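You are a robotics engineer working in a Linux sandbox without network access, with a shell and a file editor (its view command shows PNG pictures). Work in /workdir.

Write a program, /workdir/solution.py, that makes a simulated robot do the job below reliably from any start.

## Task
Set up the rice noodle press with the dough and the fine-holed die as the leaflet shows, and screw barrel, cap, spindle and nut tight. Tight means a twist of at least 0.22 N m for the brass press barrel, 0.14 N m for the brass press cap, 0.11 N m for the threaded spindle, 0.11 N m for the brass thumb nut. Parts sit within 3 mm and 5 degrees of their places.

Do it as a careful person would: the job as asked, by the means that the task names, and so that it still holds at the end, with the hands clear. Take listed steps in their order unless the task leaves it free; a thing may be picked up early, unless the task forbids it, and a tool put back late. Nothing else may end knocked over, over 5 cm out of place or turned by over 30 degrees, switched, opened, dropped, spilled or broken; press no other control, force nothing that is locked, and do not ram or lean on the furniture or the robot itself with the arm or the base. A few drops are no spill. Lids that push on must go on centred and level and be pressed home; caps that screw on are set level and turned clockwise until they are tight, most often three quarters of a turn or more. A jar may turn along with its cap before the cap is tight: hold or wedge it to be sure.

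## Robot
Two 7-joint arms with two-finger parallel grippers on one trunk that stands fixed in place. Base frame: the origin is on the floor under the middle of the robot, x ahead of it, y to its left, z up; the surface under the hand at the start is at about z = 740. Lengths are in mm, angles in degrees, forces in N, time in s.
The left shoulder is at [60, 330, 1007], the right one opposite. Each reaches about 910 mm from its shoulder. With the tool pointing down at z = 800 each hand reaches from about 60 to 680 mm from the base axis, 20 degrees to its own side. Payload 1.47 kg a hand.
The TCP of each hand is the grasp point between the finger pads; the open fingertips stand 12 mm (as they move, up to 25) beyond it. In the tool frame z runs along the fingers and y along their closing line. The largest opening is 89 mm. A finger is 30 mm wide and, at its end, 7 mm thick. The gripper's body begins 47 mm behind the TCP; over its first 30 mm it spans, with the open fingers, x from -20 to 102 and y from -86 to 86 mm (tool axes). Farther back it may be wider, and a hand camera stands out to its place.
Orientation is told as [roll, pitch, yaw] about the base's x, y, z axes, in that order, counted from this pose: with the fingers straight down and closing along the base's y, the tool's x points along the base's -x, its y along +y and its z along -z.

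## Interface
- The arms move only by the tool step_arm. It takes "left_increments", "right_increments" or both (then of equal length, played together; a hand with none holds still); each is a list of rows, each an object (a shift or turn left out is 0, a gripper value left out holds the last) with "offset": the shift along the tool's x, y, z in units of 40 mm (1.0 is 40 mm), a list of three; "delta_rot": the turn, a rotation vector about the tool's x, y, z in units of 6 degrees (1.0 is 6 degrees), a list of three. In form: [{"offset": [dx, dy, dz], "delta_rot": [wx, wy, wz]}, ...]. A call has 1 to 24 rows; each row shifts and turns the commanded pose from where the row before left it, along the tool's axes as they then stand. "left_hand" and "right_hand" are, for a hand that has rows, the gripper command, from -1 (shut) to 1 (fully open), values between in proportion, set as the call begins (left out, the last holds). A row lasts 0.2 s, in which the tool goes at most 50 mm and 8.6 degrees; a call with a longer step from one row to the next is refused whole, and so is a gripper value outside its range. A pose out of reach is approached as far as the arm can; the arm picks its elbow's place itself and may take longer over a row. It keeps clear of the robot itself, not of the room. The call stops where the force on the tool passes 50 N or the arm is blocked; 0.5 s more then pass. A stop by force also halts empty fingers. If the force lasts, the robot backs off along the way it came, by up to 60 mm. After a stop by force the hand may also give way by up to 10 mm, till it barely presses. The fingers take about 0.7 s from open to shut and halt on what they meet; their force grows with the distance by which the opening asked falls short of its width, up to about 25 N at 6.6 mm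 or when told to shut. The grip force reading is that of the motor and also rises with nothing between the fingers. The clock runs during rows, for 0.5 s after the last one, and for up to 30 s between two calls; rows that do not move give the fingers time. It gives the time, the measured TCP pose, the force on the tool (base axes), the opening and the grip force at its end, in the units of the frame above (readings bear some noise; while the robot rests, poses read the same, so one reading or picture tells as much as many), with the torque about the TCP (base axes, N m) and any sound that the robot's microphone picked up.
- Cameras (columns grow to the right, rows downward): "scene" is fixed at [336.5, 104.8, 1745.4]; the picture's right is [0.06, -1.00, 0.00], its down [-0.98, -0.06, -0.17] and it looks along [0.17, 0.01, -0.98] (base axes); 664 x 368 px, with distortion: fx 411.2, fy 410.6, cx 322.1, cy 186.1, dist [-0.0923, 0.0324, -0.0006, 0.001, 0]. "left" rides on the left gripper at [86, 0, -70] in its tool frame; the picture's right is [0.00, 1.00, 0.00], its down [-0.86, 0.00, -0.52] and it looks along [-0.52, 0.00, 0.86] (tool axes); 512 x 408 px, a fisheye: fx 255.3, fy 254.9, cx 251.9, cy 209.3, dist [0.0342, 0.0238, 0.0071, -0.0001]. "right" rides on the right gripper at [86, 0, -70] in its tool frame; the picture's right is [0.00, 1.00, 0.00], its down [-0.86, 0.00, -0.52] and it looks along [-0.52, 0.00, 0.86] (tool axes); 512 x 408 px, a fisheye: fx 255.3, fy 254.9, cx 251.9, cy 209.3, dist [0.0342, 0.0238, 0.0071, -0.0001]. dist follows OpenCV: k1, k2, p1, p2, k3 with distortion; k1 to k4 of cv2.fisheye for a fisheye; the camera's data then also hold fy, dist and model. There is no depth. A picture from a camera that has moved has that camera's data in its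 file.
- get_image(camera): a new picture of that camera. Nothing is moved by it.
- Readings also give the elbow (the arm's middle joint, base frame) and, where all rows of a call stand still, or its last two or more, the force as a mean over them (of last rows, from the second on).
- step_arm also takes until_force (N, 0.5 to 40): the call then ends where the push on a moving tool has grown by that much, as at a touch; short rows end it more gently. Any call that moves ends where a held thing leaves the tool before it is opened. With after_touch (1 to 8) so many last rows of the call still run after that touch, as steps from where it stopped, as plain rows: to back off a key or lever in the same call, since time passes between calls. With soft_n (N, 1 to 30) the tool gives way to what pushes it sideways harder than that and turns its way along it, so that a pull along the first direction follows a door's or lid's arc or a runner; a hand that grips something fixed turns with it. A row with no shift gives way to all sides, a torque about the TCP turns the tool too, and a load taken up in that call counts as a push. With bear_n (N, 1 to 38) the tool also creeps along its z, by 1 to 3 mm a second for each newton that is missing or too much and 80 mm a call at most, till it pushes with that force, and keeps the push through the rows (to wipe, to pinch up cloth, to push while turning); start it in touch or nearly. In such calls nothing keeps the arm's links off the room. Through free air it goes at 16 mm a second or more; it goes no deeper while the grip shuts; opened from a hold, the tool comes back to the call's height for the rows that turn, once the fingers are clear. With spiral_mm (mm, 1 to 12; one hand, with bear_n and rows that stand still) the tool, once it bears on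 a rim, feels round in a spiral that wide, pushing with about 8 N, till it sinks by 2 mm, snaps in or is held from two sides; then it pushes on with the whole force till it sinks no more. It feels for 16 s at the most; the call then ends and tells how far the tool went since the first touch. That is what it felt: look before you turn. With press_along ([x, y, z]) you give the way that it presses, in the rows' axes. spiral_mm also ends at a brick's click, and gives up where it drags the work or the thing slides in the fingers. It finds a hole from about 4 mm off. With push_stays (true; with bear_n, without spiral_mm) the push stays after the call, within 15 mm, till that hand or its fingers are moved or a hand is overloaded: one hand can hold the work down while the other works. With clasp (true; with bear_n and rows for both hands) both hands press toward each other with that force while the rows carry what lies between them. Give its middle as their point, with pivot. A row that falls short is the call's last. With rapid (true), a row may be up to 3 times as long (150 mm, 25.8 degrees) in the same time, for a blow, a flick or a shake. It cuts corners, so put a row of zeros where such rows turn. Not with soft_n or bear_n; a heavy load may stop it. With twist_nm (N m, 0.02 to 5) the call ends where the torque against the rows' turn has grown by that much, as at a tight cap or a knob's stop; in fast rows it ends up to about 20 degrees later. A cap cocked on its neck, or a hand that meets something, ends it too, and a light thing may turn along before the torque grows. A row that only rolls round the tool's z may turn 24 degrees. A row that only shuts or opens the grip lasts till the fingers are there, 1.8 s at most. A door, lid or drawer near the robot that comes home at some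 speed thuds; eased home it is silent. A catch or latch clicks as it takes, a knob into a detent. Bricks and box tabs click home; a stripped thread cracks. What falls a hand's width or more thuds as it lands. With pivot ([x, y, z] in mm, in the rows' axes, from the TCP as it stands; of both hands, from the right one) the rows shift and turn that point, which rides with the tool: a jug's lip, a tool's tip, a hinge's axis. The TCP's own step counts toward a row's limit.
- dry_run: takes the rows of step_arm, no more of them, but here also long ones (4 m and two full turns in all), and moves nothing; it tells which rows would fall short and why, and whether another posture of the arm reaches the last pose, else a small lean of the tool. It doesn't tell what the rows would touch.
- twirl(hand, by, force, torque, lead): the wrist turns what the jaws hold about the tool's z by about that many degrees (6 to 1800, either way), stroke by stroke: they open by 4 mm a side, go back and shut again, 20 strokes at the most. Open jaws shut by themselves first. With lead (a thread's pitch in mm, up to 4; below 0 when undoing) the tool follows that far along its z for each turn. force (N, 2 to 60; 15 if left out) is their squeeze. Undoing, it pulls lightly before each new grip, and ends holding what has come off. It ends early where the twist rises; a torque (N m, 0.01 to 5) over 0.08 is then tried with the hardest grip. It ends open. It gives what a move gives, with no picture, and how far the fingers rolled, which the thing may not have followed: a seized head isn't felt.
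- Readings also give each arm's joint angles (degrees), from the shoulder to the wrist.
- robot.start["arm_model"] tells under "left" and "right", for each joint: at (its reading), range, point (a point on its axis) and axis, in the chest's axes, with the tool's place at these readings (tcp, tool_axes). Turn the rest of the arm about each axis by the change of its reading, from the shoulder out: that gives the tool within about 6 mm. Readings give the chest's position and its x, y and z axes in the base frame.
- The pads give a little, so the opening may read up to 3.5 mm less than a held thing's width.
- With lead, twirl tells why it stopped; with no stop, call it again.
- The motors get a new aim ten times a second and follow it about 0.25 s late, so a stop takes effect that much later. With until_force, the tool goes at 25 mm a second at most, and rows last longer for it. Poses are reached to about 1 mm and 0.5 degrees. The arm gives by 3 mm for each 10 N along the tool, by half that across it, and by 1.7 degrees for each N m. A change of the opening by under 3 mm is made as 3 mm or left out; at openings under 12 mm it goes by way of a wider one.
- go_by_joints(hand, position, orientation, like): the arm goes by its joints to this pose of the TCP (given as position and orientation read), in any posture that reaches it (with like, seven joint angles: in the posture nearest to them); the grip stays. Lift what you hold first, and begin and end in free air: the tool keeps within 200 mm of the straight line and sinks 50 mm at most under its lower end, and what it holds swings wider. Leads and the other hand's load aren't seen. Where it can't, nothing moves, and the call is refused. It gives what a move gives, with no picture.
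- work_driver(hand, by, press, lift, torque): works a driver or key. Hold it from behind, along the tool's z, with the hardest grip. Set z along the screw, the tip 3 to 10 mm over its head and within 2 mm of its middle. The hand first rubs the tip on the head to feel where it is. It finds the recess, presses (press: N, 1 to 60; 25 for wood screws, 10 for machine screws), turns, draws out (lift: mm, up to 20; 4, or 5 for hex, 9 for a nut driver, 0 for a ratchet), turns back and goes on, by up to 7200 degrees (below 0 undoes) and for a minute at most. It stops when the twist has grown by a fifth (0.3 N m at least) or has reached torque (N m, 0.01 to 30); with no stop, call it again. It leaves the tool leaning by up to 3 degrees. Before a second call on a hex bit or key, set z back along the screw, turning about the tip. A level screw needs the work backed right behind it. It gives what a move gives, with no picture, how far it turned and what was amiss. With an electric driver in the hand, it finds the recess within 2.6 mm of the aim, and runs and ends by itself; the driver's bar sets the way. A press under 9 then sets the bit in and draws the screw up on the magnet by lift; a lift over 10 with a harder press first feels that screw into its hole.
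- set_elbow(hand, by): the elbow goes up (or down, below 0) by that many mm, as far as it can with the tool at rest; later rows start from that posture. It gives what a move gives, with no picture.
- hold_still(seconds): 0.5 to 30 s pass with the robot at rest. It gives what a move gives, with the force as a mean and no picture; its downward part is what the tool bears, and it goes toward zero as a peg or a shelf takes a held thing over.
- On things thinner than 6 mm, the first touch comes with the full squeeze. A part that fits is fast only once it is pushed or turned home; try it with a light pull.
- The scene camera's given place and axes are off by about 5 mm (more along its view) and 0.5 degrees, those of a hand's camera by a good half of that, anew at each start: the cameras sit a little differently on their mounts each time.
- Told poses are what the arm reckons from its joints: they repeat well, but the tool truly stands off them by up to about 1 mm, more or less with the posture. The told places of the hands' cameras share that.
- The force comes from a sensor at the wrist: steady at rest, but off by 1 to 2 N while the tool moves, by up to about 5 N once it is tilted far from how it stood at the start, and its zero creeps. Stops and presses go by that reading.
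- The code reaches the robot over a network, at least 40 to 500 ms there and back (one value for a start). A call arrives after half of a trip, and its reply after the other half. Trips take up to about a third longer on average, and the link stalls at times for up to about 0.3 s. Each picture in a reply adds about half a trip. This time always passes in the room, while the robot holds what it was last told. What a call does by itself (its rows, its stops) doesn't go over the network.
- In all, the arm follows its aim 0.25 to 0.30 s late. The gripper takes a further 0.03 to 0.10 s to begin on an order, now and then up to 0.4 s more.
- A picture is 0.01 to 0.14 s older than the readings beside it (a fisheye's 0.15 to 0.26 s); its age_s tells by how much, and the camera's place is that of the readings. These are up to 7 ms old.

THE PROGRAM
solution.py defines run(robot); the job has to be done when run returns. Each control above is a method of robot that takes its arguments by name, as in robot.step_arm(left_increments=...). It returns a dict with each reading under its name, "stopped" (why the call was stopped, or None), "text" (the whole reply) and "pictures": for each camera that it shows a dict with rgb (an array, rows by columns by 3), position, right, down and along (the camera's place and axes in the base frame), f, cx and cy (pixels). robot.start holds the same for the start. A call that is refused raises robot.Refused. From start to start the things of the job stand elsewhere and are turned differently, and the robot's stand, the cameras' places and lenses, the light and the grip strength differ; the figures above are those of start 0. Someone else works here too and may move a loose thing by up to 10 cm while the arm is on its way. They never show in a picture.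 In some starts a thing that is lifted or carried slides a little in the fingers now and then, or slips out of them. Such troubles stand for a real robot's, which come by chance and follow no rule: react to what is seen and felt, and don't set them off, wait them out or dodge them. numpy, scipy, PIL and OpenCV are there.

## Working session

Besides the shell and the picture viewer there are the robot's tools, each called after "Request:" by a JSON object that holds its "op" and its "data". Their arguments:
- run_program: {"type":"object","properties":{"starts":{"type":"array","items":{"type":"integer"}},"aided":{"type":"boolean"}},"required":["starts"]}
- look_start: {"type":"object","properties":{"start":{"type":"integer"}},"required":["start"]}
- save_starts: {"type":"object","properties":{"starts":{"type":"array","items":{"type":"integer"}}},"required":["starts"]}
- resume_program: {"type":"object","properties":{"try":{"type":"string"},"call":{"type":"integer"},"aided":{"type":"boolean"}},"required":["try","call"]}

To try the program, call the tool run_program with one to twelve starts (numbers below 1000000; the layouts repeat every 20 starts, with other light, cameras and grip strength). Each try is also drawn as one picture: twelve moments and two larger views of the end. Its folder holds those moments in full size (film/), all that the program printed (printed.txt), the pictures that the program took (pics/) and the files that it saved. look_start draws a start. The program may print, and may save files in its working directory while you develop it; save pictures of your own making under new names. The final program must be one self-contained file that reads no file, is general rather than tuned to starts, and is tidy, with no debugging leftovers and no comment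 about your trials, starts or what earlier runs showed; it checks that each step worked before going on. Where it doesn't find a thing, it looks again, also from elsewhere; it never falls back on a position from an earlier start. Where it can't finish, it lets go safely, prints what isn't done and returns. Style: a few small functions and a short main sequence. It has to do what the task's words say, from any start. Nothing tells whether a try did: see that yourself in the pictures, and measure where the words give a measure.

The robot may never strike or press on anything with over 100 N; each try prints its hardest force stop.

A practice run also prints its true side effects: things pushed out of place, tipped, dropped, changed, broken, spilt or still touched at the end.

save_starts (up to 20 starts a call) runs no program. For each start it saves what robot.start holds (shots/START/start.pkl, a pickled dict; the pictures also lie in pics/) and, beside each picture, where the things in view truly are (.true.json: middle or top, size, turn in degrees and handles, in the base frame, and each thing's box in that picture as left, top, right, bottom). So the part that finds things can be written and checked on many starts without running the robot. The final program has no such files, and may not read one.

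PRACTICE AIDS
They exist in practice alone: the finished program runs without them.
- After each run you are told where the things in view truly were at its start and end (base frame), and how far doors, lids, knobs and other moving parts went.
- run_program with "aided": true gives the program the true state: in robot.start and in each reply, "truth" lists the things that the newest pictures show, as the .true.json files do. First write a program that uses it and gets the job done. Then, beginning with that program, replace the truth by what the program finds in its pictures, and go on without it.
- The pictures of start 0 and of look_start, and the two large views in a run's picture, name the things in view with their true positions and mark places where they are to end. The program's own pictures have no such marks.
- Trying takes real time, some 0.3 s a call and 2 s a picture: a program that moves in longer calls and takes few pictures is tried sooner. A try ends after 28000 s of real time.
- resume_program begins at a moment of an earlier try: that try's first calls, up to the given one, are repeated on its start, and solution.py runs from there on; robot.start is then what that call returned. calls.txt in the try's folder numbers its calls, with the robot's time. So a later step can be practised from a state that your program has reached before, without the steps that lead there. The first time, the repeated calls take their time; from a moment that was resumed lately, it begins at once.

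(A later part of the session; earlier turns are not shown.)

```bash
cd /workdir && sed -n 1,420p solution.py
```

```text
"""Sets up the rice noodle press: fine die, barrel, dough, piston, cap, spindle, crank and nut.

Lengths are in mm and angles in degrees, in the base frame with heights counted from the table.
"""
import copy
import itertools
from collections import namedtuple
from contextlib import suppress

import cv2
import numpy as np
from numpy.linalg import norm
from scipy.optimize import least_squares
from scipy.signal import fftconvolve
from scipy.spatial.transform import Rotation

UP = np.array([0.0, 0.0, 1.0])
FLAT = 1 - UP
TABLE = 740 * UP
TABLE_TINT = np.array([1.07, 1, 0.85])
LEVEL = np.eye(3)
DOWN = np.diag([-1.0, 1.0, -1.0])
STILL = np.zeros(6)
WIDEST, LEEWAY, WRIST_RANGE, REACH = 89, 18, 150, 644
LEANS = range(-24, 25, 12)
CAMERA_AT = np.array([86, 0, -70])
CAMERA_AXES = np.array([[0, 1, 0], [-0.8556, 0, -0.5177], [-0.5177, 0, 0.8556]])
CELL = 1.5
GRID = np.mgrid[210:870:CELL, -400:400:CELL, 0:1][..., 0].transpose(1, 2, 0)
CONVINCING = 0.26
SCATTER = np.vstack([STILL, np.random.default_rng(0).normal(size=(250, 6))])

Pose = namedtuple("Pose", "at axes score", defaults=(LEVEL, 0.0))

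# A shape stands on its origin: drums (radius, bottom, top) that show so many lines along them, holes from
# above and hollows from below (radius, height), level polylines (corners, height) and a wire hoop (radius,
# height, wire radius).
Shape = namedtuple("Shape", "drums holes hollows lines hoop ribs drums_at", defaults=((), (), (), None, 2, 0 * UP))
STAND = Shape([(34.45, 79, 93.6)], [(27.45, 93.6)], hoop=(69.2, 29.9, 4.25))
HUB = (55, 7), (19, 7.3), (9, 13), (-9, 13), (-13, 9), (-13, -9), (-9, -13), (9, -13), (19, -7.3), (55, -7)
LEVER = (81, -5), (81, 5), (79, 7), *HUB[1:-1], (79, -7)
SQUARE_HOLE = (4.85, -4.85), (4.85, 4.85), (-4.85, 4.85), (-4.85, -4.85), (4.85, -4.85)
KNOB = [(72 + 9 * np.cos(angle), 9 * np.sin(angle)) for angle in np.linspace(0, 2 * np.pi, 11)]

# Heights of a part's underside: rest (as laid out), entry (where it meets the press or is let go) and
# seat (fitted). It is gripped across width with the fingertips at pinch above its underside.
# A threaded part takes so many turns from entry to seat and is tight at twist (N m).
Part = namedtuple("Part", "shape brass width pinch rest entry seat turns twist", defaults=(0, 0))
PARTS = {
    "die": Part(Shape([(25.6, 0, 3)]), True, 51, -1.2, 22, 95.2, 80),
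    "barrel": Part(Shape([(26.2, 2, 78), (25.4, 87, 90)], [(23.2, 90)]), True, 52, 50, 0, 89, 83, 3, 0.22),
    "dough": Part(Shape([(20.1, 3, 52)]), False, 41, 39, 4, 136, 83),
    "piston": Part(Shape([(21.8, 0, 10), (9.7, 10, 29.7)]), False, 20, 17, 0, 157.5, 138),
    "cap": Part(Shape([(29.4, 0, 15.7), (14.5, 17, 34)], [(5.9, 32)]), True, 60, 3, 0, 167.4, 161, 3, 0.14),
    "spindle": Part(Shape([(5.6, 27, 62), (12, 62, 76), (2.8, 86, 97)]), False, 24, 54, 8, 186.3, 168, 3, 0.11),
    "crank": Part(Shape([], lines=[(HUB, 10), (SQUARE_HOLE, 10)]), True, 24, 1.5, 0, 253, 244.4),
    "nut": Part(Shape([(12.6, 2, 14.8)], [(3.1, 14.8)]), True, 25, 6, 0, 260.7, 254.4, 6, 0.11),
}

# A fallen part shows its whole shape, with a match above sure. It rests upright or at one of some
# tilts (roll, pitch), and is then gripped across width with the fingers no nearer its top than pinch.
Fallen = namedtuple("Fallen", "shape sure width pinch tilts")
FALLEN = {
    "die": Fallen(PARTS["die"].shape, 0.5, 51, 10, []),
    "barrel": Fallen(Shape([(25.4, 0, 90)], [(23.2, 90)], [(23.2, 0)]), 0.35, 52, 50, [(90, 0)]),
    "dough": Fallen(Shape([(19.8, 1.5, 53)]), 0.35, 41, 36, [(90, 0)]),
    "piston": Fallen(PARTS["piston"].shape, 0.26, 44, 16, [(123, 0)]),
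    "cap": Fallen(PARTS["cap"].shape._replace(hollows=[(26, 0)]), 0.4, 60, 20, [(129, 0), (180, 0)]),
    "spindle": Fallen(Shape([(3, 0, 62), (11.5, 62, 76), (4, 76, 85), (2.6, 85, 97)]), 0.2, 12, 46, [(84, 0)]),
    "crank": Fallen(Shape([(9, 12, 48)], lines=[(LEVER, 0), (LEVER, 10)], drums_at=np.array([72, 0, 0])),
                    0.36, 18, 50, [(90, 2), (-90, 2), (123, -15), (-123, -15), (180, -30)]),
    "nut": Fallen(Shape([(9, 0, 4), (12.4, 4, 14.8)], [(3.1, 14.8)], [(3.1, 0)], ribs=5),
                  0.21, 25, 8, [(90, 0), (180, 0)]),
}


class Trouble(Exception):
    """A step did not go as it should."""


# ---------------------------------------------------------------- geometry

def turn(vector):
    return Rotation.from_rotvec(vector, degrees=True).as_matrix()


def turn_between(axes, other):
    return Rotation.from_matrix(axes.T @ other).as_rotvec(degrees=True)


def heading(vector):
    return np.degrees(np.arctan2(vector[1], vector[0]))


def bearing(axes):
    """How far a tool is turned about the vertical, leaving aside how it leans."""
    return heading([axes[1, 1] - axes[0, 0], -axes[1, 0] - axes[0, 1]])


def wrapped(angle, period=360):
    return (angle + period / 2) % period - period / 2


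def apart(places, other):
    return norm((places - other)[..., :2], axis=-1)


def shifted(pose, shift):
    return Pose(pose.at + shift, pose.axes)


def at_least(pose, height):
    return shifted(pose, max(height - pose.at[2], 0) * UP)


def top_of(shape):
    return max(piece[-1] for piece in (*shape.drums, *shape.lines))


def hull(shape):
    """Points all round a shape, and the middle of them."""
    rims = [arc(radius, height)[:, :3] + shape.drums_at for radius, *ends in shape.drums for height in ends]
    points = np.vstack(rims + [(*corner, height) for corners, height in shape.lines for corner in corners])
    return points, (points.min(0) + points.max(0)) / 2


def toppled(pose):
    return pose.axes[2, 2] < 0.75


def fingertip(width):
    """How far the fingertips stand beyond the TCP at an opening."""
    return np.sqrt(55**2 - (width / 2 - 9) ** 2) - 30


# ---------------------------------------------------------------- seeing

def sample(image, pixels):
    """Reads an image at pixels given as column + i * row."""
    spots = np.stack([pixels.real, pixels.imag], -1).astype(np.float32).reshape(-1, pixels.shape[-1], 2)
    return cv2.remap(image, spots, None, cv2.INTER_LINEAR).reshape(pixels.shape + image.shape[2:])


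def edge_field(rgb):
    """Edges of evened-out contrast, as complex numbers with twice the angle of their normal."""
    red, green, blue = cv2.split(cv2.GaussianBlur(rgb, (0, 0), 0.8))
    channels = (red + green + blue) / 3, 1.5 * (green - blue), 1.5 * (red - green)
    edges = sum((cv2.Scharr(c, -1, 1, 0) + 1j * cv2.Scharr(c, -1, 0, 1)) ** 2 for c in channels) / 1024
    strength = np.sqrt(abs(edges)) + 1e-6
    return edges / (2 * strength * (cv2.GaussianBlur(strength, (0, 0), 3) + 0.02))


class View:
    """A hand camera's picture with the place that it was taken from."""

    def __init__(self, picture, tool, width, mount, white):
        self.picture, self.tool = picture, tool
        self.remount(mount)
        rgb = picture["rgb"].astype(np.float32)
        self.rgb = np.float32(rgb / white * white.mean() / (np.median(rgb[:260]) + 1))
        edges = edge_field(self.rgb)
        self.edges = np.dstack([edges.real, edges.imag]).astype(np.float32)
        self.seen = np.zeros(rgb.shape[:2], np.float32)
        cv2.circle(self.seen, (round(picture["cx"]), round(picture["cy"])), 277, 1, -1)
        self.seen[:4] = self.seen[-55:] = self.seen[:, :4] = self.seen[:, -4:] = 0
        self.blank_fingers(width)

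    def remount(self, mount):
        """Places the camera, off its nominal mount by a shift and a turn in its own axes."""
        nominal = CAMERA_AXES @ self.tool.axes.T
        self.eye = self.tool.at + self.tool.axes @ CAMERA_AT + mount[:3] @ nominal
        self.axes = turn(mount[3:]) @ nominal

    def blurred(self):
        view = copy.copy(self)
        view.edges = cv2.GaussianBlur(self.edges, (0, 0), 1.8)
        return view

    def pixels(self, points):
        lens = self.picture
        x, y, z = np.moveaxis((points - self.eye) @ self.axes.T, -1, 0)
        off_axis = np.hypot(x, y) + 1e-9
        angle = np.arctan2(off_axis, z)
        scale = angle * np.polyval([*lens["dist"][::-1], 1], angle**2) / off_axis
        return lens["cx"] + lens["f"] * scale * x + 1j * (lens["cy"] + lens["fy"] * scale * y)

    def blank(self, corners):
        """Leaves out what a convex thing hides."""
        spots = self.pixels(corners)
        border = cv2.convexHull(np.int32([spots.real, spots.imag]).T)
        cv2.fillConvexPoly(self.seen, border, 0)
        cv2.polylines(self.seen, [border], True, 0, 6)

    def blank_fingers(self, width):
        end = fingertip(width)
        finger = (0, end), (8, end), (22, end - 45), (0, end - 45)
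        links = (0, end - 45), (24, end - 45), (45, -50), (0, -50)
        for side, section in itertools.product((-1, 1), (finger, links)):
            corners = np.array([(x, side * (width / 2 + y), z) for x in (-15, 15) for y, z in section])
            self.blank(self.tool.at + corners @ self.tool.axes.T)

    def shows(self, points):
        return sample(self.seen, self.pixels(points)) > 0.9

    def edge_match(self, points, tangents):
        spots = self.pixels(points)
        along = self.pixels(points + tangents) - spots
        along = (along / abs(along)) ** 2
        edges = sample(self.edges, spots)
        return -edges[..., 0] * along.real - edges[..., 1] * along.imag


def arc(radius, height, middle=0.0, half=np.pi):
    """Points on a level arc, each with its tangent."""
    count = int(4 + half * min(radius, 26) / 1.5)
    angle = middle + half * ((2 * np.arange(count) + 1) / count - 1)
    outward = np.c_[np.cos(angle), np.sin(angle), 0 * angle]
    return np.c_[radius * outward + height * UP, np.cross(UP, outward)]


def line(start, end):
    """Points on a line, each with its tangent."""
    way = np.subtract(end, start)
    points = np.linspace(start, end, int(norm(way) / 3) + 5)[1:-1]
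    return np.c_[points, 0 * points + way / norm(way)]


def hidden(points, eye, drums):
    """Which points lie behind one of the drums."""
    covered = np.zeros(len(points), bool)
    ray = eye - points
    nearest = -(points * ray)[:, :2].sum(1) / ((ray[:, :2] ** 2).sum(1) + 1e-9)
    for radius, bottom, top in drums:
        first, last = np.sort([np.maximum((z - points[:, 2]) / ray[:, 2], 0) for z in (bottom, top)], 0)
        passing = points + np.clip(nearest, first, last)[:, None] * ray
        covered |= (last * abs(ray[:, 2]) > 2.5) & (apart(passing, 0) < radius - 0.2)
    return covered


def drum_edges(radius, bottom, top, ribs, eye):
    near, far = (top, bottom) if eye[2] > bottom else (bottom, top)
    facing, half = np.arctan2(eye[1], eye[0]), np.arccos(radius / max(apart(eye, 0), radius))
    yield arc(radius, near, facing, half) if bottom < eye[2] < top else arc(radius, near)
    if half and top > bottom + 3:
        yield arc(radius, far, facing, half)
        for angle in np.linspace(facing - half, facing + half, ribs):
            x, y = radius * np.cos(angle), radius * np.sin(angle)
            yield line([x, y, bottom], [x, y, top])


def outline(shape, eye):
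    """Points and tangents of the edges of a shape that show from an eye, in the shape's frame."""
    axis = shape.drums_at
    edges = [arc(radius, height) for radius, height in shape.holes if eye[2] > height]
    edges += [arc(radius, height) for radius, height in shape.hollows if eye[2] < 0]
    for drum in shape.drums:
        edges += [edge + np.r_[axis, 0, 0, 0] for edge in drum_edges(*drum, shape.ribs, eye - axis)]
    for corners, height in shape.lines:
        for start, end in itertools.pairwise(np.r_[corner, height] for corner in corners):
            if (eye[2] > height) == (height > 0) or np.cross(end - start, eye - start)[2] < 0:
                edges.append(line(start, end))
    if shape.hoop:
        radius, height, wire = shape.hoop
        middle, tangent = np.hsplit(arc(radius, height), 2)
        across = np.cross(tangent, eye - middle)
        across *= wire / norm(across, axis=1)[:, None]
        edges += [np.c_[middle + across, tangent], np.c_[middle - across, tangent]]
    edges = np.vstack(edges)
    return edges[~hidden(edges[:, :3] - axis, eye - axis, shape.drums)]


def best_move(views, shape, pose, moves):
    """Of these shifts and turns of a pose, in its own axes, the one whose outline lies best on the views' edges."""
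    places, axes = pose.at + moves[:, :3] @ pose.axes.T, pose.axes @ turn(moves[:, 3:])
    total, count = -1e-6 * abs(moves).sum(1), 0
    for view in views:
        edges = outline(shape, (view.eye - pose.at) @ pose.axes)
        edges = edges[view.shows(pose.at + edges[:, :3] @ pose.axes.T)]
        if len(edges):
            points, tangents = (half @ axes.transpose(0, 2, 1) for half in np.hsplit(edges, 2))
            total += view.edge_match(places[:, None] + points, tangents).sum(1)
            count += len(edges)
    best = np.argmax(total)
    return Pose(places[best], axes[best], total[best] / (count + 10))


def fit(views, shape, pose, x=0, y=0, z=0, tilt=0, yaw=0):
    """The pose that matches the views best, sought so far along and about a pose's axes."""
    for scale in (1, 0.4, 0.15, 0.05):
        steps = (np.linspace(-span, span, 9) * scale if span else [0] for span in (x, y, z, 0, tilt, yaw))
        pose = best_move(views, shape, pose, np.array(list(itertools.product(*steps))))
    return pose


def plane_edges(views, height):
    """The edges that the views show on a level plane over the table."""
    total, count = 0, 0.2
    for view in views:
        spots = view.pixels(GRID + height * UP)
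        seen = sample(view.seen, spots)
        total, count = total + seen * edge_field(sample(view.rgb, spots)), count + seen
    return total / count


def search(views, shape, height, near=None):
    """The likeliest poses of an upright shape at a height, anywhere or near a place."""
    edges = outline(shape, 1e5 * UP)
    levels = edges[:, 2].round()
    planes = {level: plane_edges(views, height + level) for level in set(levels)}
    yaws = np.arange(0, 360, 6 if shape.lines else 360)
    votes = np.zeros((len(yaws), *GRID.shape[:2]), np.float32)
    for (index, yaw), level in itertools.product(enumerate(yaws), planes):
        points, tangents = (half @ turn(yaw * UP).T for half in np.hsplit(edges[levels == level], 2))
        kernel = np.zeros((101, 101), np.complex64)
        np.add.at(kernel, tuple(np.int32(50.5 - points.T[:2] / CELL)), (tangents[:, 0] + 1j * tangents[:, 1]) ** 2)
        votes[index] += fftconvolve(planes[level], kernel, "same").real
    best, best_yaw = votes.max(0) * (near is None or apart(GRID, near) < 140), yaws[votes.argmax(0)]
    guesses = [Pose(GRID[peak] + height * UP, turn(best_yaw[peak] * UP)) for peak in peaks(best, 1)[:8]]
    return ranked(fit(views, shape, guess, 2, 2, yaw=4 if shape.lines else 0) for guess in guesses)


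def peaks(image, least):
    found = zip(*np.nonzero((image == cv2.dilate(image, np.ones((21, 21)))) & (image > least)))
    return sorted(found, key=lambda peak: -image[peak])


def ranked(poses, least=CONVINCING):
    return sorted((pose for pose in poses if pose.score > least), key=lambda pose: -pose.score)


def new_spots(before, after, brass, far):
    """Places short of far where something of brass, or else of no colour, has turned up between two sets of views."""
    cells, votes, count = GRID + 12 * UP, 0, 0.5
    for pair in zip(before, after):
        old, new = (np.log(cv2.GaussianBlur(sample(view.rgb, view.pixels(cells)), (0, 0), 1.2) + 0.05) for view in pair)
        seen = pair[0].shows(cells) & pair[1].shows(cells) & (cells[..., 0] < far)
        changed = (norm(np.diff(new - old), axis=2) > 0.08) | ((new - old).mean(2) > 0.25)
        alike = np.diff(new)[..., 1] < -0.5 if brass else norm(np.diff(new), axis=2) < 0.1
        votes, count = votes + (seen & changed & alike), count + seen
    return [GRID[peak] for peak in peaks(cv2.GaussianBlur((votes / count) ** 2, (0, 0), 7), 0.02)[:8]]


def refine(views, shape, pose, floor, spreads, tilting):
    """Shifts and turns a pose above a floor, ever less widely, to match the views."""
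    points, middle = hull(shape)
    swing = 75 / norm(points - middle, axis=1).max()
    for index, spread in enumerate(spreads):
        shifts, turns = np.hsplit(spread * np.roll(SCATTER, index, 1), 2)
        turns = swing * turns * [tilting, tilting, 1] @ pose.axes
        axes = pose.axes @ turn(turns)
        shifts += (pose.axes - axes) @ middle
        shifts[:, 2] = np.maximum(shifts[:, 2], floor - pose.at[2] - (axes[:, 2] @ points.T).min(1))
        pose = best_move(views, shape, pose, np.c_[shifts @ pose.axes, turns])
    return pose


def resting_near(views, fallen, spot):
    """The likeliest pose of a part at rest near a spot: flat, unless it clearly leans on something."""
    shape, blurred, guesses = fallen.shape, [view.blurred() for view in views], []
    points, middle = hull(shape)
    span = 45 if shape.lines else 25
    shifts = np.mgrid[-span:span:4.4, -span:span:4.4, 0:25:12].reshape(3, -1).T
    for roll, pitch in [(0, 0), *fallen.tilts]:
        for yaw in range(0, 360, 10 if roll % 180 or shape.lines else 360):
            axes = Rotation.from_euler("xyz", (roll, pitch, yaw), degrees=True).as_matrix()
            pose = Pose(spot - axes @ middle * FLAT - min(points @ axes[2]) * UP, axes)
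            guesses.append(best_move(blurred, shape, pose, np.c_[shifts @ axes, 0 * shifts]))
    found = []
    for guess, tilting in itertools.product(ranked(guesses, -1)[:8], (False, True)):
        pose = refine(blurred, shape, guess, spot[2], (5, 4, 3, 2), tilting)
        pose = refine(views, shape, pose, spot[2], np.geomspace(1.5, 0.2, 6), tilting)
        found.append(pose._replace(score=pose.score - 0.04 * tilting))
    return max(found, key=lambda pose: pose.score)


def colours(views, points):
    """The colours in which the views show points, and one plain white so that there always are some."""
    return np.vstack([[1, 1, 1], *(sample(view.rgb, view.pixels(points))[view.shows(points)] for view in views)])


def colour_fits(views, part, pose):
    """Whether the views show brass, or else no colour at all, where a part would stand."""
    inside = outline(part.shape, 1e5 * UP)[:, :3] * [0.8, 0.8, 1]
    if toppled(pose) and not part.brass:
        inside = np.vstack([arc(0.7 * radius, (low + high) / 2)[:, :3] for radius, low, high in part.shape.drums])
    red, green, blue = colours(views, pose.at + inside @ pose.axes.T).T + 0.05
    if part.brass:
        return np.percentile(1 - blue / green, 75) > 0.25 and np.median(red / green) > 0.9
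    return abs(np.median(1 - blue / green)) < 0.12 and abs(np.median(1 - green / red)) < 0.15


def fine_holes(views, pose):
    """The most small dark holes that a view shows toward the rim of a die."""
    x, y = np.mgrid[-24:24:0.5, -24:24:0.5]
    counts = []
    for view in views:
        face = pose.at + np.dstack([x, y, 0 * x + 3])
        shade = sample(view.rgb[..., 1], view.pixels(face))
        dips = cv2.GaussianBlur(shade, (0, 0), 1) / cv2.GaussianBlur(shade + 0.01, (0, 0), 4)
        holes = (dips == cv2.erode(dips, np.ones((9, 9)))) & (dips < 0.95)
        counts.append(np.sum(holes & view.shows(face) & (abs(np.hypot(x, y) - 17) < 4.5)))
    return max(counts)


def looks_like(views, name, pose):
    return colour_fits(views, PARTS[name], pose) and (name != "die" or fine_holes(views, pose) > 12)


def solve_mount(views, stand):
    """The camera's mounting error from views of the bare stand, and how badly it explains them."""
    rings = (STAND._replace(hoop=None), 90), (Shape([], hoop=STAND.hoop), 30)

    def misfit(unknown, sightings):
        errors = [unknown[:6] / [30, 30, 60, 3, 3, 3]]
        for view, height, seen in sightings:
            view.remount(unknown[:6])
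            error = view.axes @ (np.r_[unknown[6:], height] - view.eye) - seen
            errors.append((error - 0.7 * seen * (seen @ error) / (seen @ seen)) * 200 / norm(seen))
        return np.concatenate(errors)
```

```bash
cd /workdir && sed -n 420,830p solution.py
```

```text
    guess = np.r_[STILL, stand[:2]]
    for span in (8, 3, 1.5):
        sightings = []
        for view, (shape, height) in itertools.product(views, rings):
            view.remount(guess[:6])
            found = fit([view], shape, Pose(np.r_[guess[6:], 0]), span, span, span)
            sightings.append((view, height, view.axes @ (found.at + height * UP - view.eye)))
        guess = least_squares(misfit, guess, loss="soft_l1", f_scale=0.3, args=[sightings]).x
    return guess[:6], np.percentile(abs(misfit(guess, sightings)), 80)


def bare_table(view, middle):
    """The mask of the pixels that show plain table, which is what most of those around a place do."""
    shades = np.log(cv2.GaussianBlur(view.rgb, (0, 0), 1.5) + 0.05)
    hues = np.diff(shades)
    cells = GRID[::8, ::8]
    usual = np.median(sample(hues, view.pixels(cells))[(apart(cells, middle) < 220) & view.shows(cells)], 0)
    plain = (norm(hues - usual, axis=2) < 0.06) & (np.hypot(*np.gradient(shades[..., 1])) < 0.03)
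    return cv2.morphologyEx(view.seen * plain, cv2.MORPH_OPEN, np.ones((5, 5)))


def map_clutter(views, middle):
    """Posts (x, y, top, radius) that fill the space through which no view shows bare table."""
    cells = GRID[::8, ::8].reshape(-1, 3)
    levels = cells + np.arange(0, 160, 10)[:, None, None] * UP
    free = np.any([sample(bare_table(view, middle), view.pixels(levels)) > 0.9 for view in views], 0)
    tops = 10 * np.cumprod(~free, 0).sum(0)
    low, high = np.percentile(cells[free[0]], [0.5, 99.5], axis=0)
    beside_table = np.any((cells < low) | (cells > high), 1)
    tops[beside_table] = 50
    return np.c_[cells[:, :2], tops, 0 * tops + 6][tops > 0]


# ---------------------------------------------------------------- moving

class Arm:
    """One arm with its latest readings. Its wrist angle counts anticlockwise from above."""

    def __init__(self, robot, hand):
        self.robot, self.hand, self.side = robot, hand, 1 if hand == "left" else -1
        self.shoulder = np.add(robot.start["chest position"], robot.start["arm_model"][hand]["point"][0]) - TABLE
        self.mount, self.white = STILL, np.ones(3)
        self.read(robot.start)

    def read(self, reply):
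        own = {name.removeprefix(f"{self.hand}_"): value for name, value in reply.items()}
        self.at = own["position"] - TABLE
        self.axes = Rotation.from_euler("xyz", own["orientation"], degrees=True).as_matrix() @ DOWN
        self.wrist = self.side * own["joint angles"][6]
        self.load, self.twist = -own["contact_force"][2], own["ft_torque"][2]
        self.width, self.squeeze, self.stopped = own["grip_width"], own["gripper_force"], own["stopped"]

    def step(self, rows, opening=None, **options):
        """Plays rows of a shift and a turn in the tool's axes; tells why they were stopped, if so."""
        if opening is not None:
            options[f"{self.hand}_hand"] = 2 * min(opening / WIDEST, 1) - 1
        rows = [{"offset": (row[:3] / 40).tolist(), "delta_rot": (row[3:] / 6).tolist()} for row in rows]
        for first in range(0, len(rows), 24):
            self.read(self.robot.step_arm(**{f"{self.hand}_increments": rows[first:first + 24]}, **options))
            if self.stopped:
                break
        return self.stopped

    def grip(self, opening):
        self.step([STILL], opening)

    def grip_softly(self, opening):
        """Closes on something soft, anew if the fingers do not come to rest at the opening."""
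        for tries_left in (2, 1, 0):
            widths = []
            while len(widths) < 3 or len(widths) < 9 and np.ptp(widths[-3:]) > 0.55:
                self.grip(None if widths else opening)
                widths.append(self.width)
            if not tries_left or len(widths) < 9 and self.width < opening + 1.4:
                return
            self.grip(opening + 12)

    def holds(self, width):
        return -10 < self.width - width < 3 and self.squeeze > 0.5

    def look(self):
        self.step([STILL])
        picture = self.robot.get_image(camera=self.hand)["pictures"][self.hand]
        return View(picture, Pose(self.at, self.axes), self.width, self.mount, self.white)

    def wrist_at(self, pose):
        now, then = (bearing(tool.axes) - heading(tool.at - self.shoulder) for tool in (self, pose))
        return wrapped(self.wrist + then - now)

    def pointing_down(self, at, wrist):
        return Pose(at, turn((wrist - self.wrist_at(Pose(at, DOWN))) * UP) @ DOWN)

    def parked(self):
        return self.pointing_down(np.array([400, 450 * self.side, 350]), np.clip(self.wrist, -120, 120))

    def stretch(self, pose):
        """How far the wrist joint would be from the shoulder."""
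        x, y, z = (pose.at - self.shoulder) @ pose.axes
        return np.hypot(np.hypot(x, y) - 76.3, z - 246.6)

    def within_reach(self, pose):
        inward = (self.shoulder - pose.at) * FLAT / apart(self.shoulder, pose.at)
        for _ in range(4):
            pose = shifted(pose, max(self.stretch(pose) - REACH, 0) * inward)
        return pose

    def between(self, start, goal, pace):
        """Poses up to a goal, turning the way that keeps the wrist in its range."""
        first, last = (self.wrist_at(pose) + heading(pose.at - self.shoulder) for pose in (start, goal))
        way, swing = goal.at - start.at, (last - first) * UP
        lean = turn_between(turn(swing) @ start.axes, goal.axes)
        shares = np.linspace(0, 1, 2 + int(max(norm(way) / pace, (norm(swing) + norm(lean)) / 8.5)))[1:]
        return [Pose(start.at + share * way, turn(share * swing) @ start.axes @ turn(share * lean)) for share in shares]

    def move(self, *goals, pace=38, **options):
        """Goes through poses at so many mm a row, as near as the reach allows."""
        legs = itertools.pairwise([self, *goals])
        poses = [self] + [self.within_reach(pose) for start, goal in legs for pose in self.between(start, goal, pace)]
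        rows = [np.r_[(b.at - a.at) @ a.axes, turn_between(a.axes, b.axes)] for a, b in itertools.pairwise(poses)]
        return self.step(rows, **options)

    def unwind(self, goal):
        """Gets to a pose in another posture: by the joints, or else by drawing the arm in and raising its elbow."""
        place, angles = goal.at + TABLE, Rotation.from_matrix(goal.axes @ DOWN).as_euler("xyz", degrees=True)
        try:
            self.read(self.robot.go_by_joints(hand=self.hand, position=place.tolist(), orientation=angles.tolist()))
        except self.robot.Refused:
            self.move(self.parked())
            self.read(self.robot.set_elbow(hand=self.hand, by=150))
            self.move(goal)

    def settle(self, goal, within=0.35):
        """Goes to a pose nearby and corrects until it is met closely."""
        if self.move(goal):
            raise Trouble(self.stopped)
        for _ in range(5):
            if apart(goal.at, self.at) < within and abs(goal.at[2] - self.at[2]) < 0.7:
                return
            miss = np.r_[(goal.at - self.at) @ self.axes, turn_between(self.axes, goal.axes)]
            self.step([0.65 * miss, STILL])
        if norm(goal.at - self.at) > 2.5:
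            raise Trouble("the hand does not get to its place")

    def lower(self, depth, pace=2.5, force=4):
        """Goes down until something is touched; tells whether it was."""
        return self.move(shifted(self, -depth * UP), pace=pace, until_force=force)

    def roll(self, angle, pace=24, **options):
        """Turns clockwise about the tool's axis at so many degrees a row; tells how far it got."""
        before, count = bearing(self.axes), 1 + int(abs(angle) / pace)
        self.step([np.r_[0, 0, 0, 0, 0, angle / count]] * count, **options)
        return wrapped(before - bearing(self.axes) - angle / 2) + angle / 2

    def balls(self, pose, opening):
        """Balls (x, y, z, radius) that cover the hand and the forearm."""
        half, end = opening / 2, fingertip(opening)
        finger = (9, half + 4, end - 4, 6), (-9, half + 4, end - 4, 6), (0, half + 10, end - 30, 15)
        body = (0, half + 25, -40, 17), (0, 66, -69, 22), (0, 25, -69, 22), (0, 30, -115, 45)
        hand = np.array([(x, side * y, z, radius) for x, y, z, radius in finger + body for side in (-1, 1)]
                        + [(86, 0, -75, 22), (50, 0, -85, 15), (0, 0, -180, 45), (0, 0, -247, 45)])
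        wrist = pose.at - 247 * pose.axes[:, 2]
        inward = (self.shoulder - wrist) * FLAT / apart(self.shoulder, wrist)
        bulge = 25 * self.side * np.cross(inward, UP)
        forearm = [(*wrist + (76 + along) * inward + bulge + along / 3 * UP, 72) for along in (0, 70, 140, 210)]
        return np.vstack([np.c_[pose.at + hand[:, :3] @ pose.axes.T, hand[:, 3]], forearm])


def gaps(balls, posts):
    """Each ball's distance from the nearest post."""
    beside = np.maximum(apart(balls[:, None], posts) - posts[:, 3], 0)
    above = np.maximum(balls[:, None, 2] - posts[:, 2], 0)
    return np.hypot(beside, above).min(1, initial=1000) - balls[:, 3]


class Bench:
    """The two arms and what is known of the things before them."""

    def __init__(self, robot):
        self.arms = [Arm(robot, "left"), Arm(robot, "right")]
        self.press, self.leg_yaw, self.fitted = None, 0, []
        self.places, self.clutter, self.first_views, self.blocked = {}, None, [], []

    def other(self, arm):
        return self.arms[arm is self.arms[0]]

    def nearest_arm(self, place):
        return min(self.arms, key=lambda arm: apart(arm.shoulder, place))

    def posts(self, without, fitted):
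        """The stand and the other parts as posts (x, y, top, radius), with these parts fitted."""
        posts = [(*self.press[:2], 35, 75), (*self.press[:2], 94, 36)]
        posts += [(*spot + 6 * UP, 11) for spot in self.press + legs(self.leg_yaw)]
        for name in self.places.keys() - {without}:
            at = self.press + PARTS[name].seat * UP if name in fitted else self.places[name].at
            posts += [(*at + top * UP, radius + 2) for radius, _, top in PARTS[name].shape.drums]
            if name == "crank" and (name in self.fitted or name not in fitted):
                lever = (0, 0, 10), (20, 0, 10), (40, 0, 10), (60, 0, 10), (72, 0, 50)
                posts += [(*at + self.places[name].axes @ spot, 12) for spot in lever]
        return np.array(posts)

    def travel(self, arm, goal, opening=None, overhang=25):
        """Sends the other arm aside, then crosses above everything and comes down at the goal."""
        if abs(self.other(arm).at[1]) < 400:
            self.park(self.other(arm))
        self.cross(arm, goal, opening, overhang)

    def park(self, arm):
        self.cross(arm, arm.parked(), None, 25)

    def cross(self, arm, goal, opening, overhang):
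        height = skyline(self.fitted) + overhang + 20
        over = arm.within_reach(at_least(goal, height))
        if arm.at[2] < height - 10 and arm.move(at_least(arm, height)) or arm.move(over, opening=opening):
            raise Trouble(arm.stopped)
        if norm(arm.at - over.at) > 8 or norm(turn_between(arm.axes, over.axes)) > 8:
            arm.unwind(over)
        if goal.at[2] < height - 1 and arm.move(at_least(goal, height), goal, pace=15, until_force=8):
            self.blocked.append(goal)
            raise Trouble(arm.stopped)


def press_shape(fitted):
    """The outside of the press with the parts fitted so far."""
    outer = [PARTS[name] for name in fitted if PARTS[name].turns]
    drums = [(radius, part.seat + low, part.seat + high) for part in outer for radius, low, high in part.shape.drums]
    holes = [(radius, part.seat + height) for part in outer for radius, height in part.shape.holes]
    return STAND._replace(drums=STAND.drums + drums, holes=STAND.holes + holes)


def legs(yaw):
    """Points along the three legs of the stand, from its middle."""
    leg = np.array([(46, 0, 80), (58, 0, 76), (64, 0, 55), (74, 0, 8)])
    return np.vstack([leg @ turn((yaw + third) * UP).T for third in (0, 120, 240)])


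def skyline(fitted):
    """The height of the tallest thing on the table."""
    return 300 if "crank" in fitted else max(top_of(press_shape(fitted)), 140)


# ---------------------------------------------------------------- finding things

def look_round(bench, arm, wrist=-WRIST_RANGE):
    """Views of the table from high on an arm's own side."""
    views = []
    for x in (600, 430):
        place = np.array([x, 150 * arm.side, max(250, skyline(bench.fitted) + 45)])
        bench.travel(arm, arm.pointing_down(place, wrist * arm.side), WIDEST)
        views.append(arm.look())
    return views


def fresh_views(bench):
    """Yields one set of views of the whole table after another, each from other sides."""
    for wrist in (-WRIST_RANGE, 110, 0):
        yield [view for arm in bench.arms for view in look_round(bench, arm, wrist)]


def spot_press(bench, views):
    """Notes where the views show the press; tells whether they do."""
    shape = press_shape(bench.fitted)
    found = [] if bench.press is None else [fit(views, shape, Pose(bench.press), 5, 5)]
    if not found or found[0].score < 1.5 * CONVINCING:
        found = ranked(found + search(views, shape, 0, bench.press))
    if found:
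        bench.press = found[0].at
        bench.leg_yaw = min(range(0, 120, 4), key=lambda yaw: colours(views, bench.press + legs(yaw)).mean())
    return bool(found)


def spot_part(bench, views, name):
    """Notes where the views show a loose part, near where it was if that is known; tells whether they do."""
    part, was, others = PARTS[name], bench.places.pop(name, None), bench.posts(name, bench.fitted)
    found = [pose for height in {part.rest, 0} for pose in search(views, part.shape, height, was and was.at)
             if apart(others[:, :3], pose.at).min() > 25]
    found += ranked([fit(views, part.shape, was, 4, 4)] if was else [])
    found = [pose for pose in found if looks_like(views, name, pose)]
    if found:
        expected = was.at[2] if was else part.rest
        bench.places[name] = max(found, key=lambda pose: pose.score + 0.08 * (abs(pose.at[2] - expected) < 2))
    return bool(found)


def look_closely(bench, place):
    """Views of a place from three sides, from as low as there is room."""
    arm, posts, views = bench.nearest_arm(place), np.vstack([bench.posts(None, bench.fitted), bench.clutter]), []
    for wrist in (-120, 0, 120):
        shifts = itertools.product(range(85, 500, 10), (0, -35, 35), (0, -35, 35))
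        tools = (arm.within_reach(arm.pointing_down(place + [x, y, z], wrist)) for z, x, y in shifts)
        bench.travel(arm, next(tool for tool in tools if gaps(arm.balls(tool, WIDEST), posts).min() > 22), WIDEST)
        views.append(arm.look())
    return views


def spot_fallen(bench, views, name):
    """Notes how a part lies that has fallen on the table or the press since the survey; tells whether it has."""
    part, fallen, leads = PARTS[name], FALLEN[name], []
    on_press = bench.press + max(part.entry - 2, top_of(press_shape(bench.fitted)) - 12) * UP
    leaflet = [x for x, _, top, _ in bench.clutter if top > 150 and x > bench.press[0]] or GRID.max()
    for spot in [on_press, *new_spots(bench.first_views, views, part.brass, np.percentile(leaflet, 15))]:
        guess = resting_near(views, fallen, spot)
        novelty = guess.score - fit(bench.first_views, fallen.shape, guess, 1.5, 1.5, 1.5).score
        leads.append((novelty, spot[2], guess.at + guess.axes @ hull(fallen.shape)[1]))
    for novelty, floor, middle in sorted(leads, key=lambda lead: -lead[0])[:4]:
        if novelty < 0.05:
            break
        close = look_closely(bench, middle)
        pose = resting_near(close, fallen, middle * FLAT + floor * UP)
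        if pose.score > fallen.sure and looks_like(close, name, pose):
            bench.places[name] = pose
            return True
    return False


def find_press(bench, *first_views):
    if not any(spot_press(bench, views) for views in itertools.chain(first_views, fresh_views(bench))):
        raise Trouble("the press is nowhere to be seen")


def find_part(bench, name):
    if not any(spot_fallen(bench, views, name) or spot_part(bench, views, name) for views in fresh_views(bench)):
        raise Trouble(f"the {name} is nowhere to be seen")


def calibrate(bench, arm):
    """Learns how a hand's camera sits by looking at the stand from several sides; gives the views."""
    bench.travel(arm, arm.pointing_down(bench.press + 190 * UP, 120 * arm.side), WIDEST)
    views = [arm.look()]
    arm.white = np.median(views[0].picture["rgb"][:260], (0, 1)) / TABLE_TINT
    for wrist, height in ((120, 125), (0, 125), (0, 190), (-120, 190), (-120, 125)):
        arm.move(arm.pointing_down(bench.press + height * UP, wrist * arm.side))
        views.append(arm.look())
    mount, misfit = solve_mount(views, bench.press)
    stand = fit(views, STAND, Pose(bench.press), 8, 8)
    if misfit > 0.5 or min(fit([view], STAND, stand).score for view in views) < CONVINCING:
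        raise Trouble("the views of the stand disagree")
    arm.mount, bench.press = mount, stand.at
    return views


def survey(bench):
    """Finds the stand, the parts and the clutter around them."""
    find_press(bench, [arm.look() for arm in bench.arms])
    close, wide = [], bench.first_views
    for arm in bench.arms:
        close += persist(calibrate, bench, arm)
        wide += look_round(bench, arm)
    bench.clutter = map_clutter(close + wide, bench.press)
    for name in PARTS:
        spot_part(bench, wide, name) or spot_part(bench, close, name)


# ---------------------------------------------------------------- fetching parts

Grasp = namedtuple("Grasp", "cost room arm tool lean place")


class Hold:
    """A part in a hand, with its pose in the tool's frame."""

    def __init__(self, name, grasp):
        self.name, self.part, self.arm, self.lean = name, PARTS[name], grasp.arm, grasp.lean
        self.origin = Pose(self.arm.at, grasp.tool.axes)
        self.note(grasp.place, self.origin)

    def note(self, pose, tool):
        self.offset, self.axes = (pose.at - tool.at) @ tool.axes * [1, 0, 1], tool.axes.T @ pose.axes

    def pose(self):
        return Pose(self.arm.at + self.arm.axes @ self.offset, self.arm.axes @ self.axes)

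    def height(self):
        """The height of the part's underside, as long as it is held."""
        if not self.firm():
            raise Trouble(f"the {self.name} slipped out")
        return self.pose().at[2]

    def firm(self):
        return self.arm.holds(self.part.width)

    def upright_at(self, place, wrist):
        """The tool's pose that holds the part upright at a place."""
        axes = self.arm.pointing_down(place, wrist).axes
        axes = turn(np.degrees(np.cross(axes @ self.axes @ UP, UP))) @ axes
        return Pose(place - axes @ self.offset, axes)

    def look(self):
        """Notes if the part has slid or drooped in the fingers; gives the view of what lies beyond it."""
        view, was, shape, droop = self.arm.look(), self.pose(), self.part.shape, 0
        if self.name == "crank":
            shape, droop = shape._replace(lines=[*shape.lines, (KNOB, 50), (KNOB[3:8], 10)]), 12
        now = fit([view], shape, Pose(was.at - 5 * UP, was.axes @ turn([0, droop, 0])), z=6, tilt=droop)
        slid = was.at[2] - now.at[2] > 2.5 or turn_between(was.axes, now.axes)[1] > 2.5
        if slid and now.score > 1.1 * fit([view], shape, was, z=1.2).score:
            self.note(now, self.arm)
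        rims = [arc(radius, height) for radius, _, top in shape.drums for height in (0, top)]
        rims += [line([*corner, 0], [*corner, height]) for corners, height in shape.lines for corner in corners]
        view.blank(self.pose().at + np.vstack(rims)[:, :3] @ self.pose().axes.T)
        return view


def pinching(part, place, yaw, lean):
    """The tool's pose that pinches a part from its top, with the fingertips clear of the table."""
    axes = place.axes @ turn(yaw * UP) @ turn([0, lean, 0]) @ DOWN
    tips = Pose(place.at + part.pinch * place.axes[:, 2], axes)
    return shifted(at_least(tips, 20 * abs(axes[2, 0]) - 0.3), -fingertip(part.width) * axes[:, 2])


def straddling(fallen, place, yaw, lean):
    """The tool's pose that grips a toppled part across its axis, camera away from its top; None at a wrong yaw."""
```

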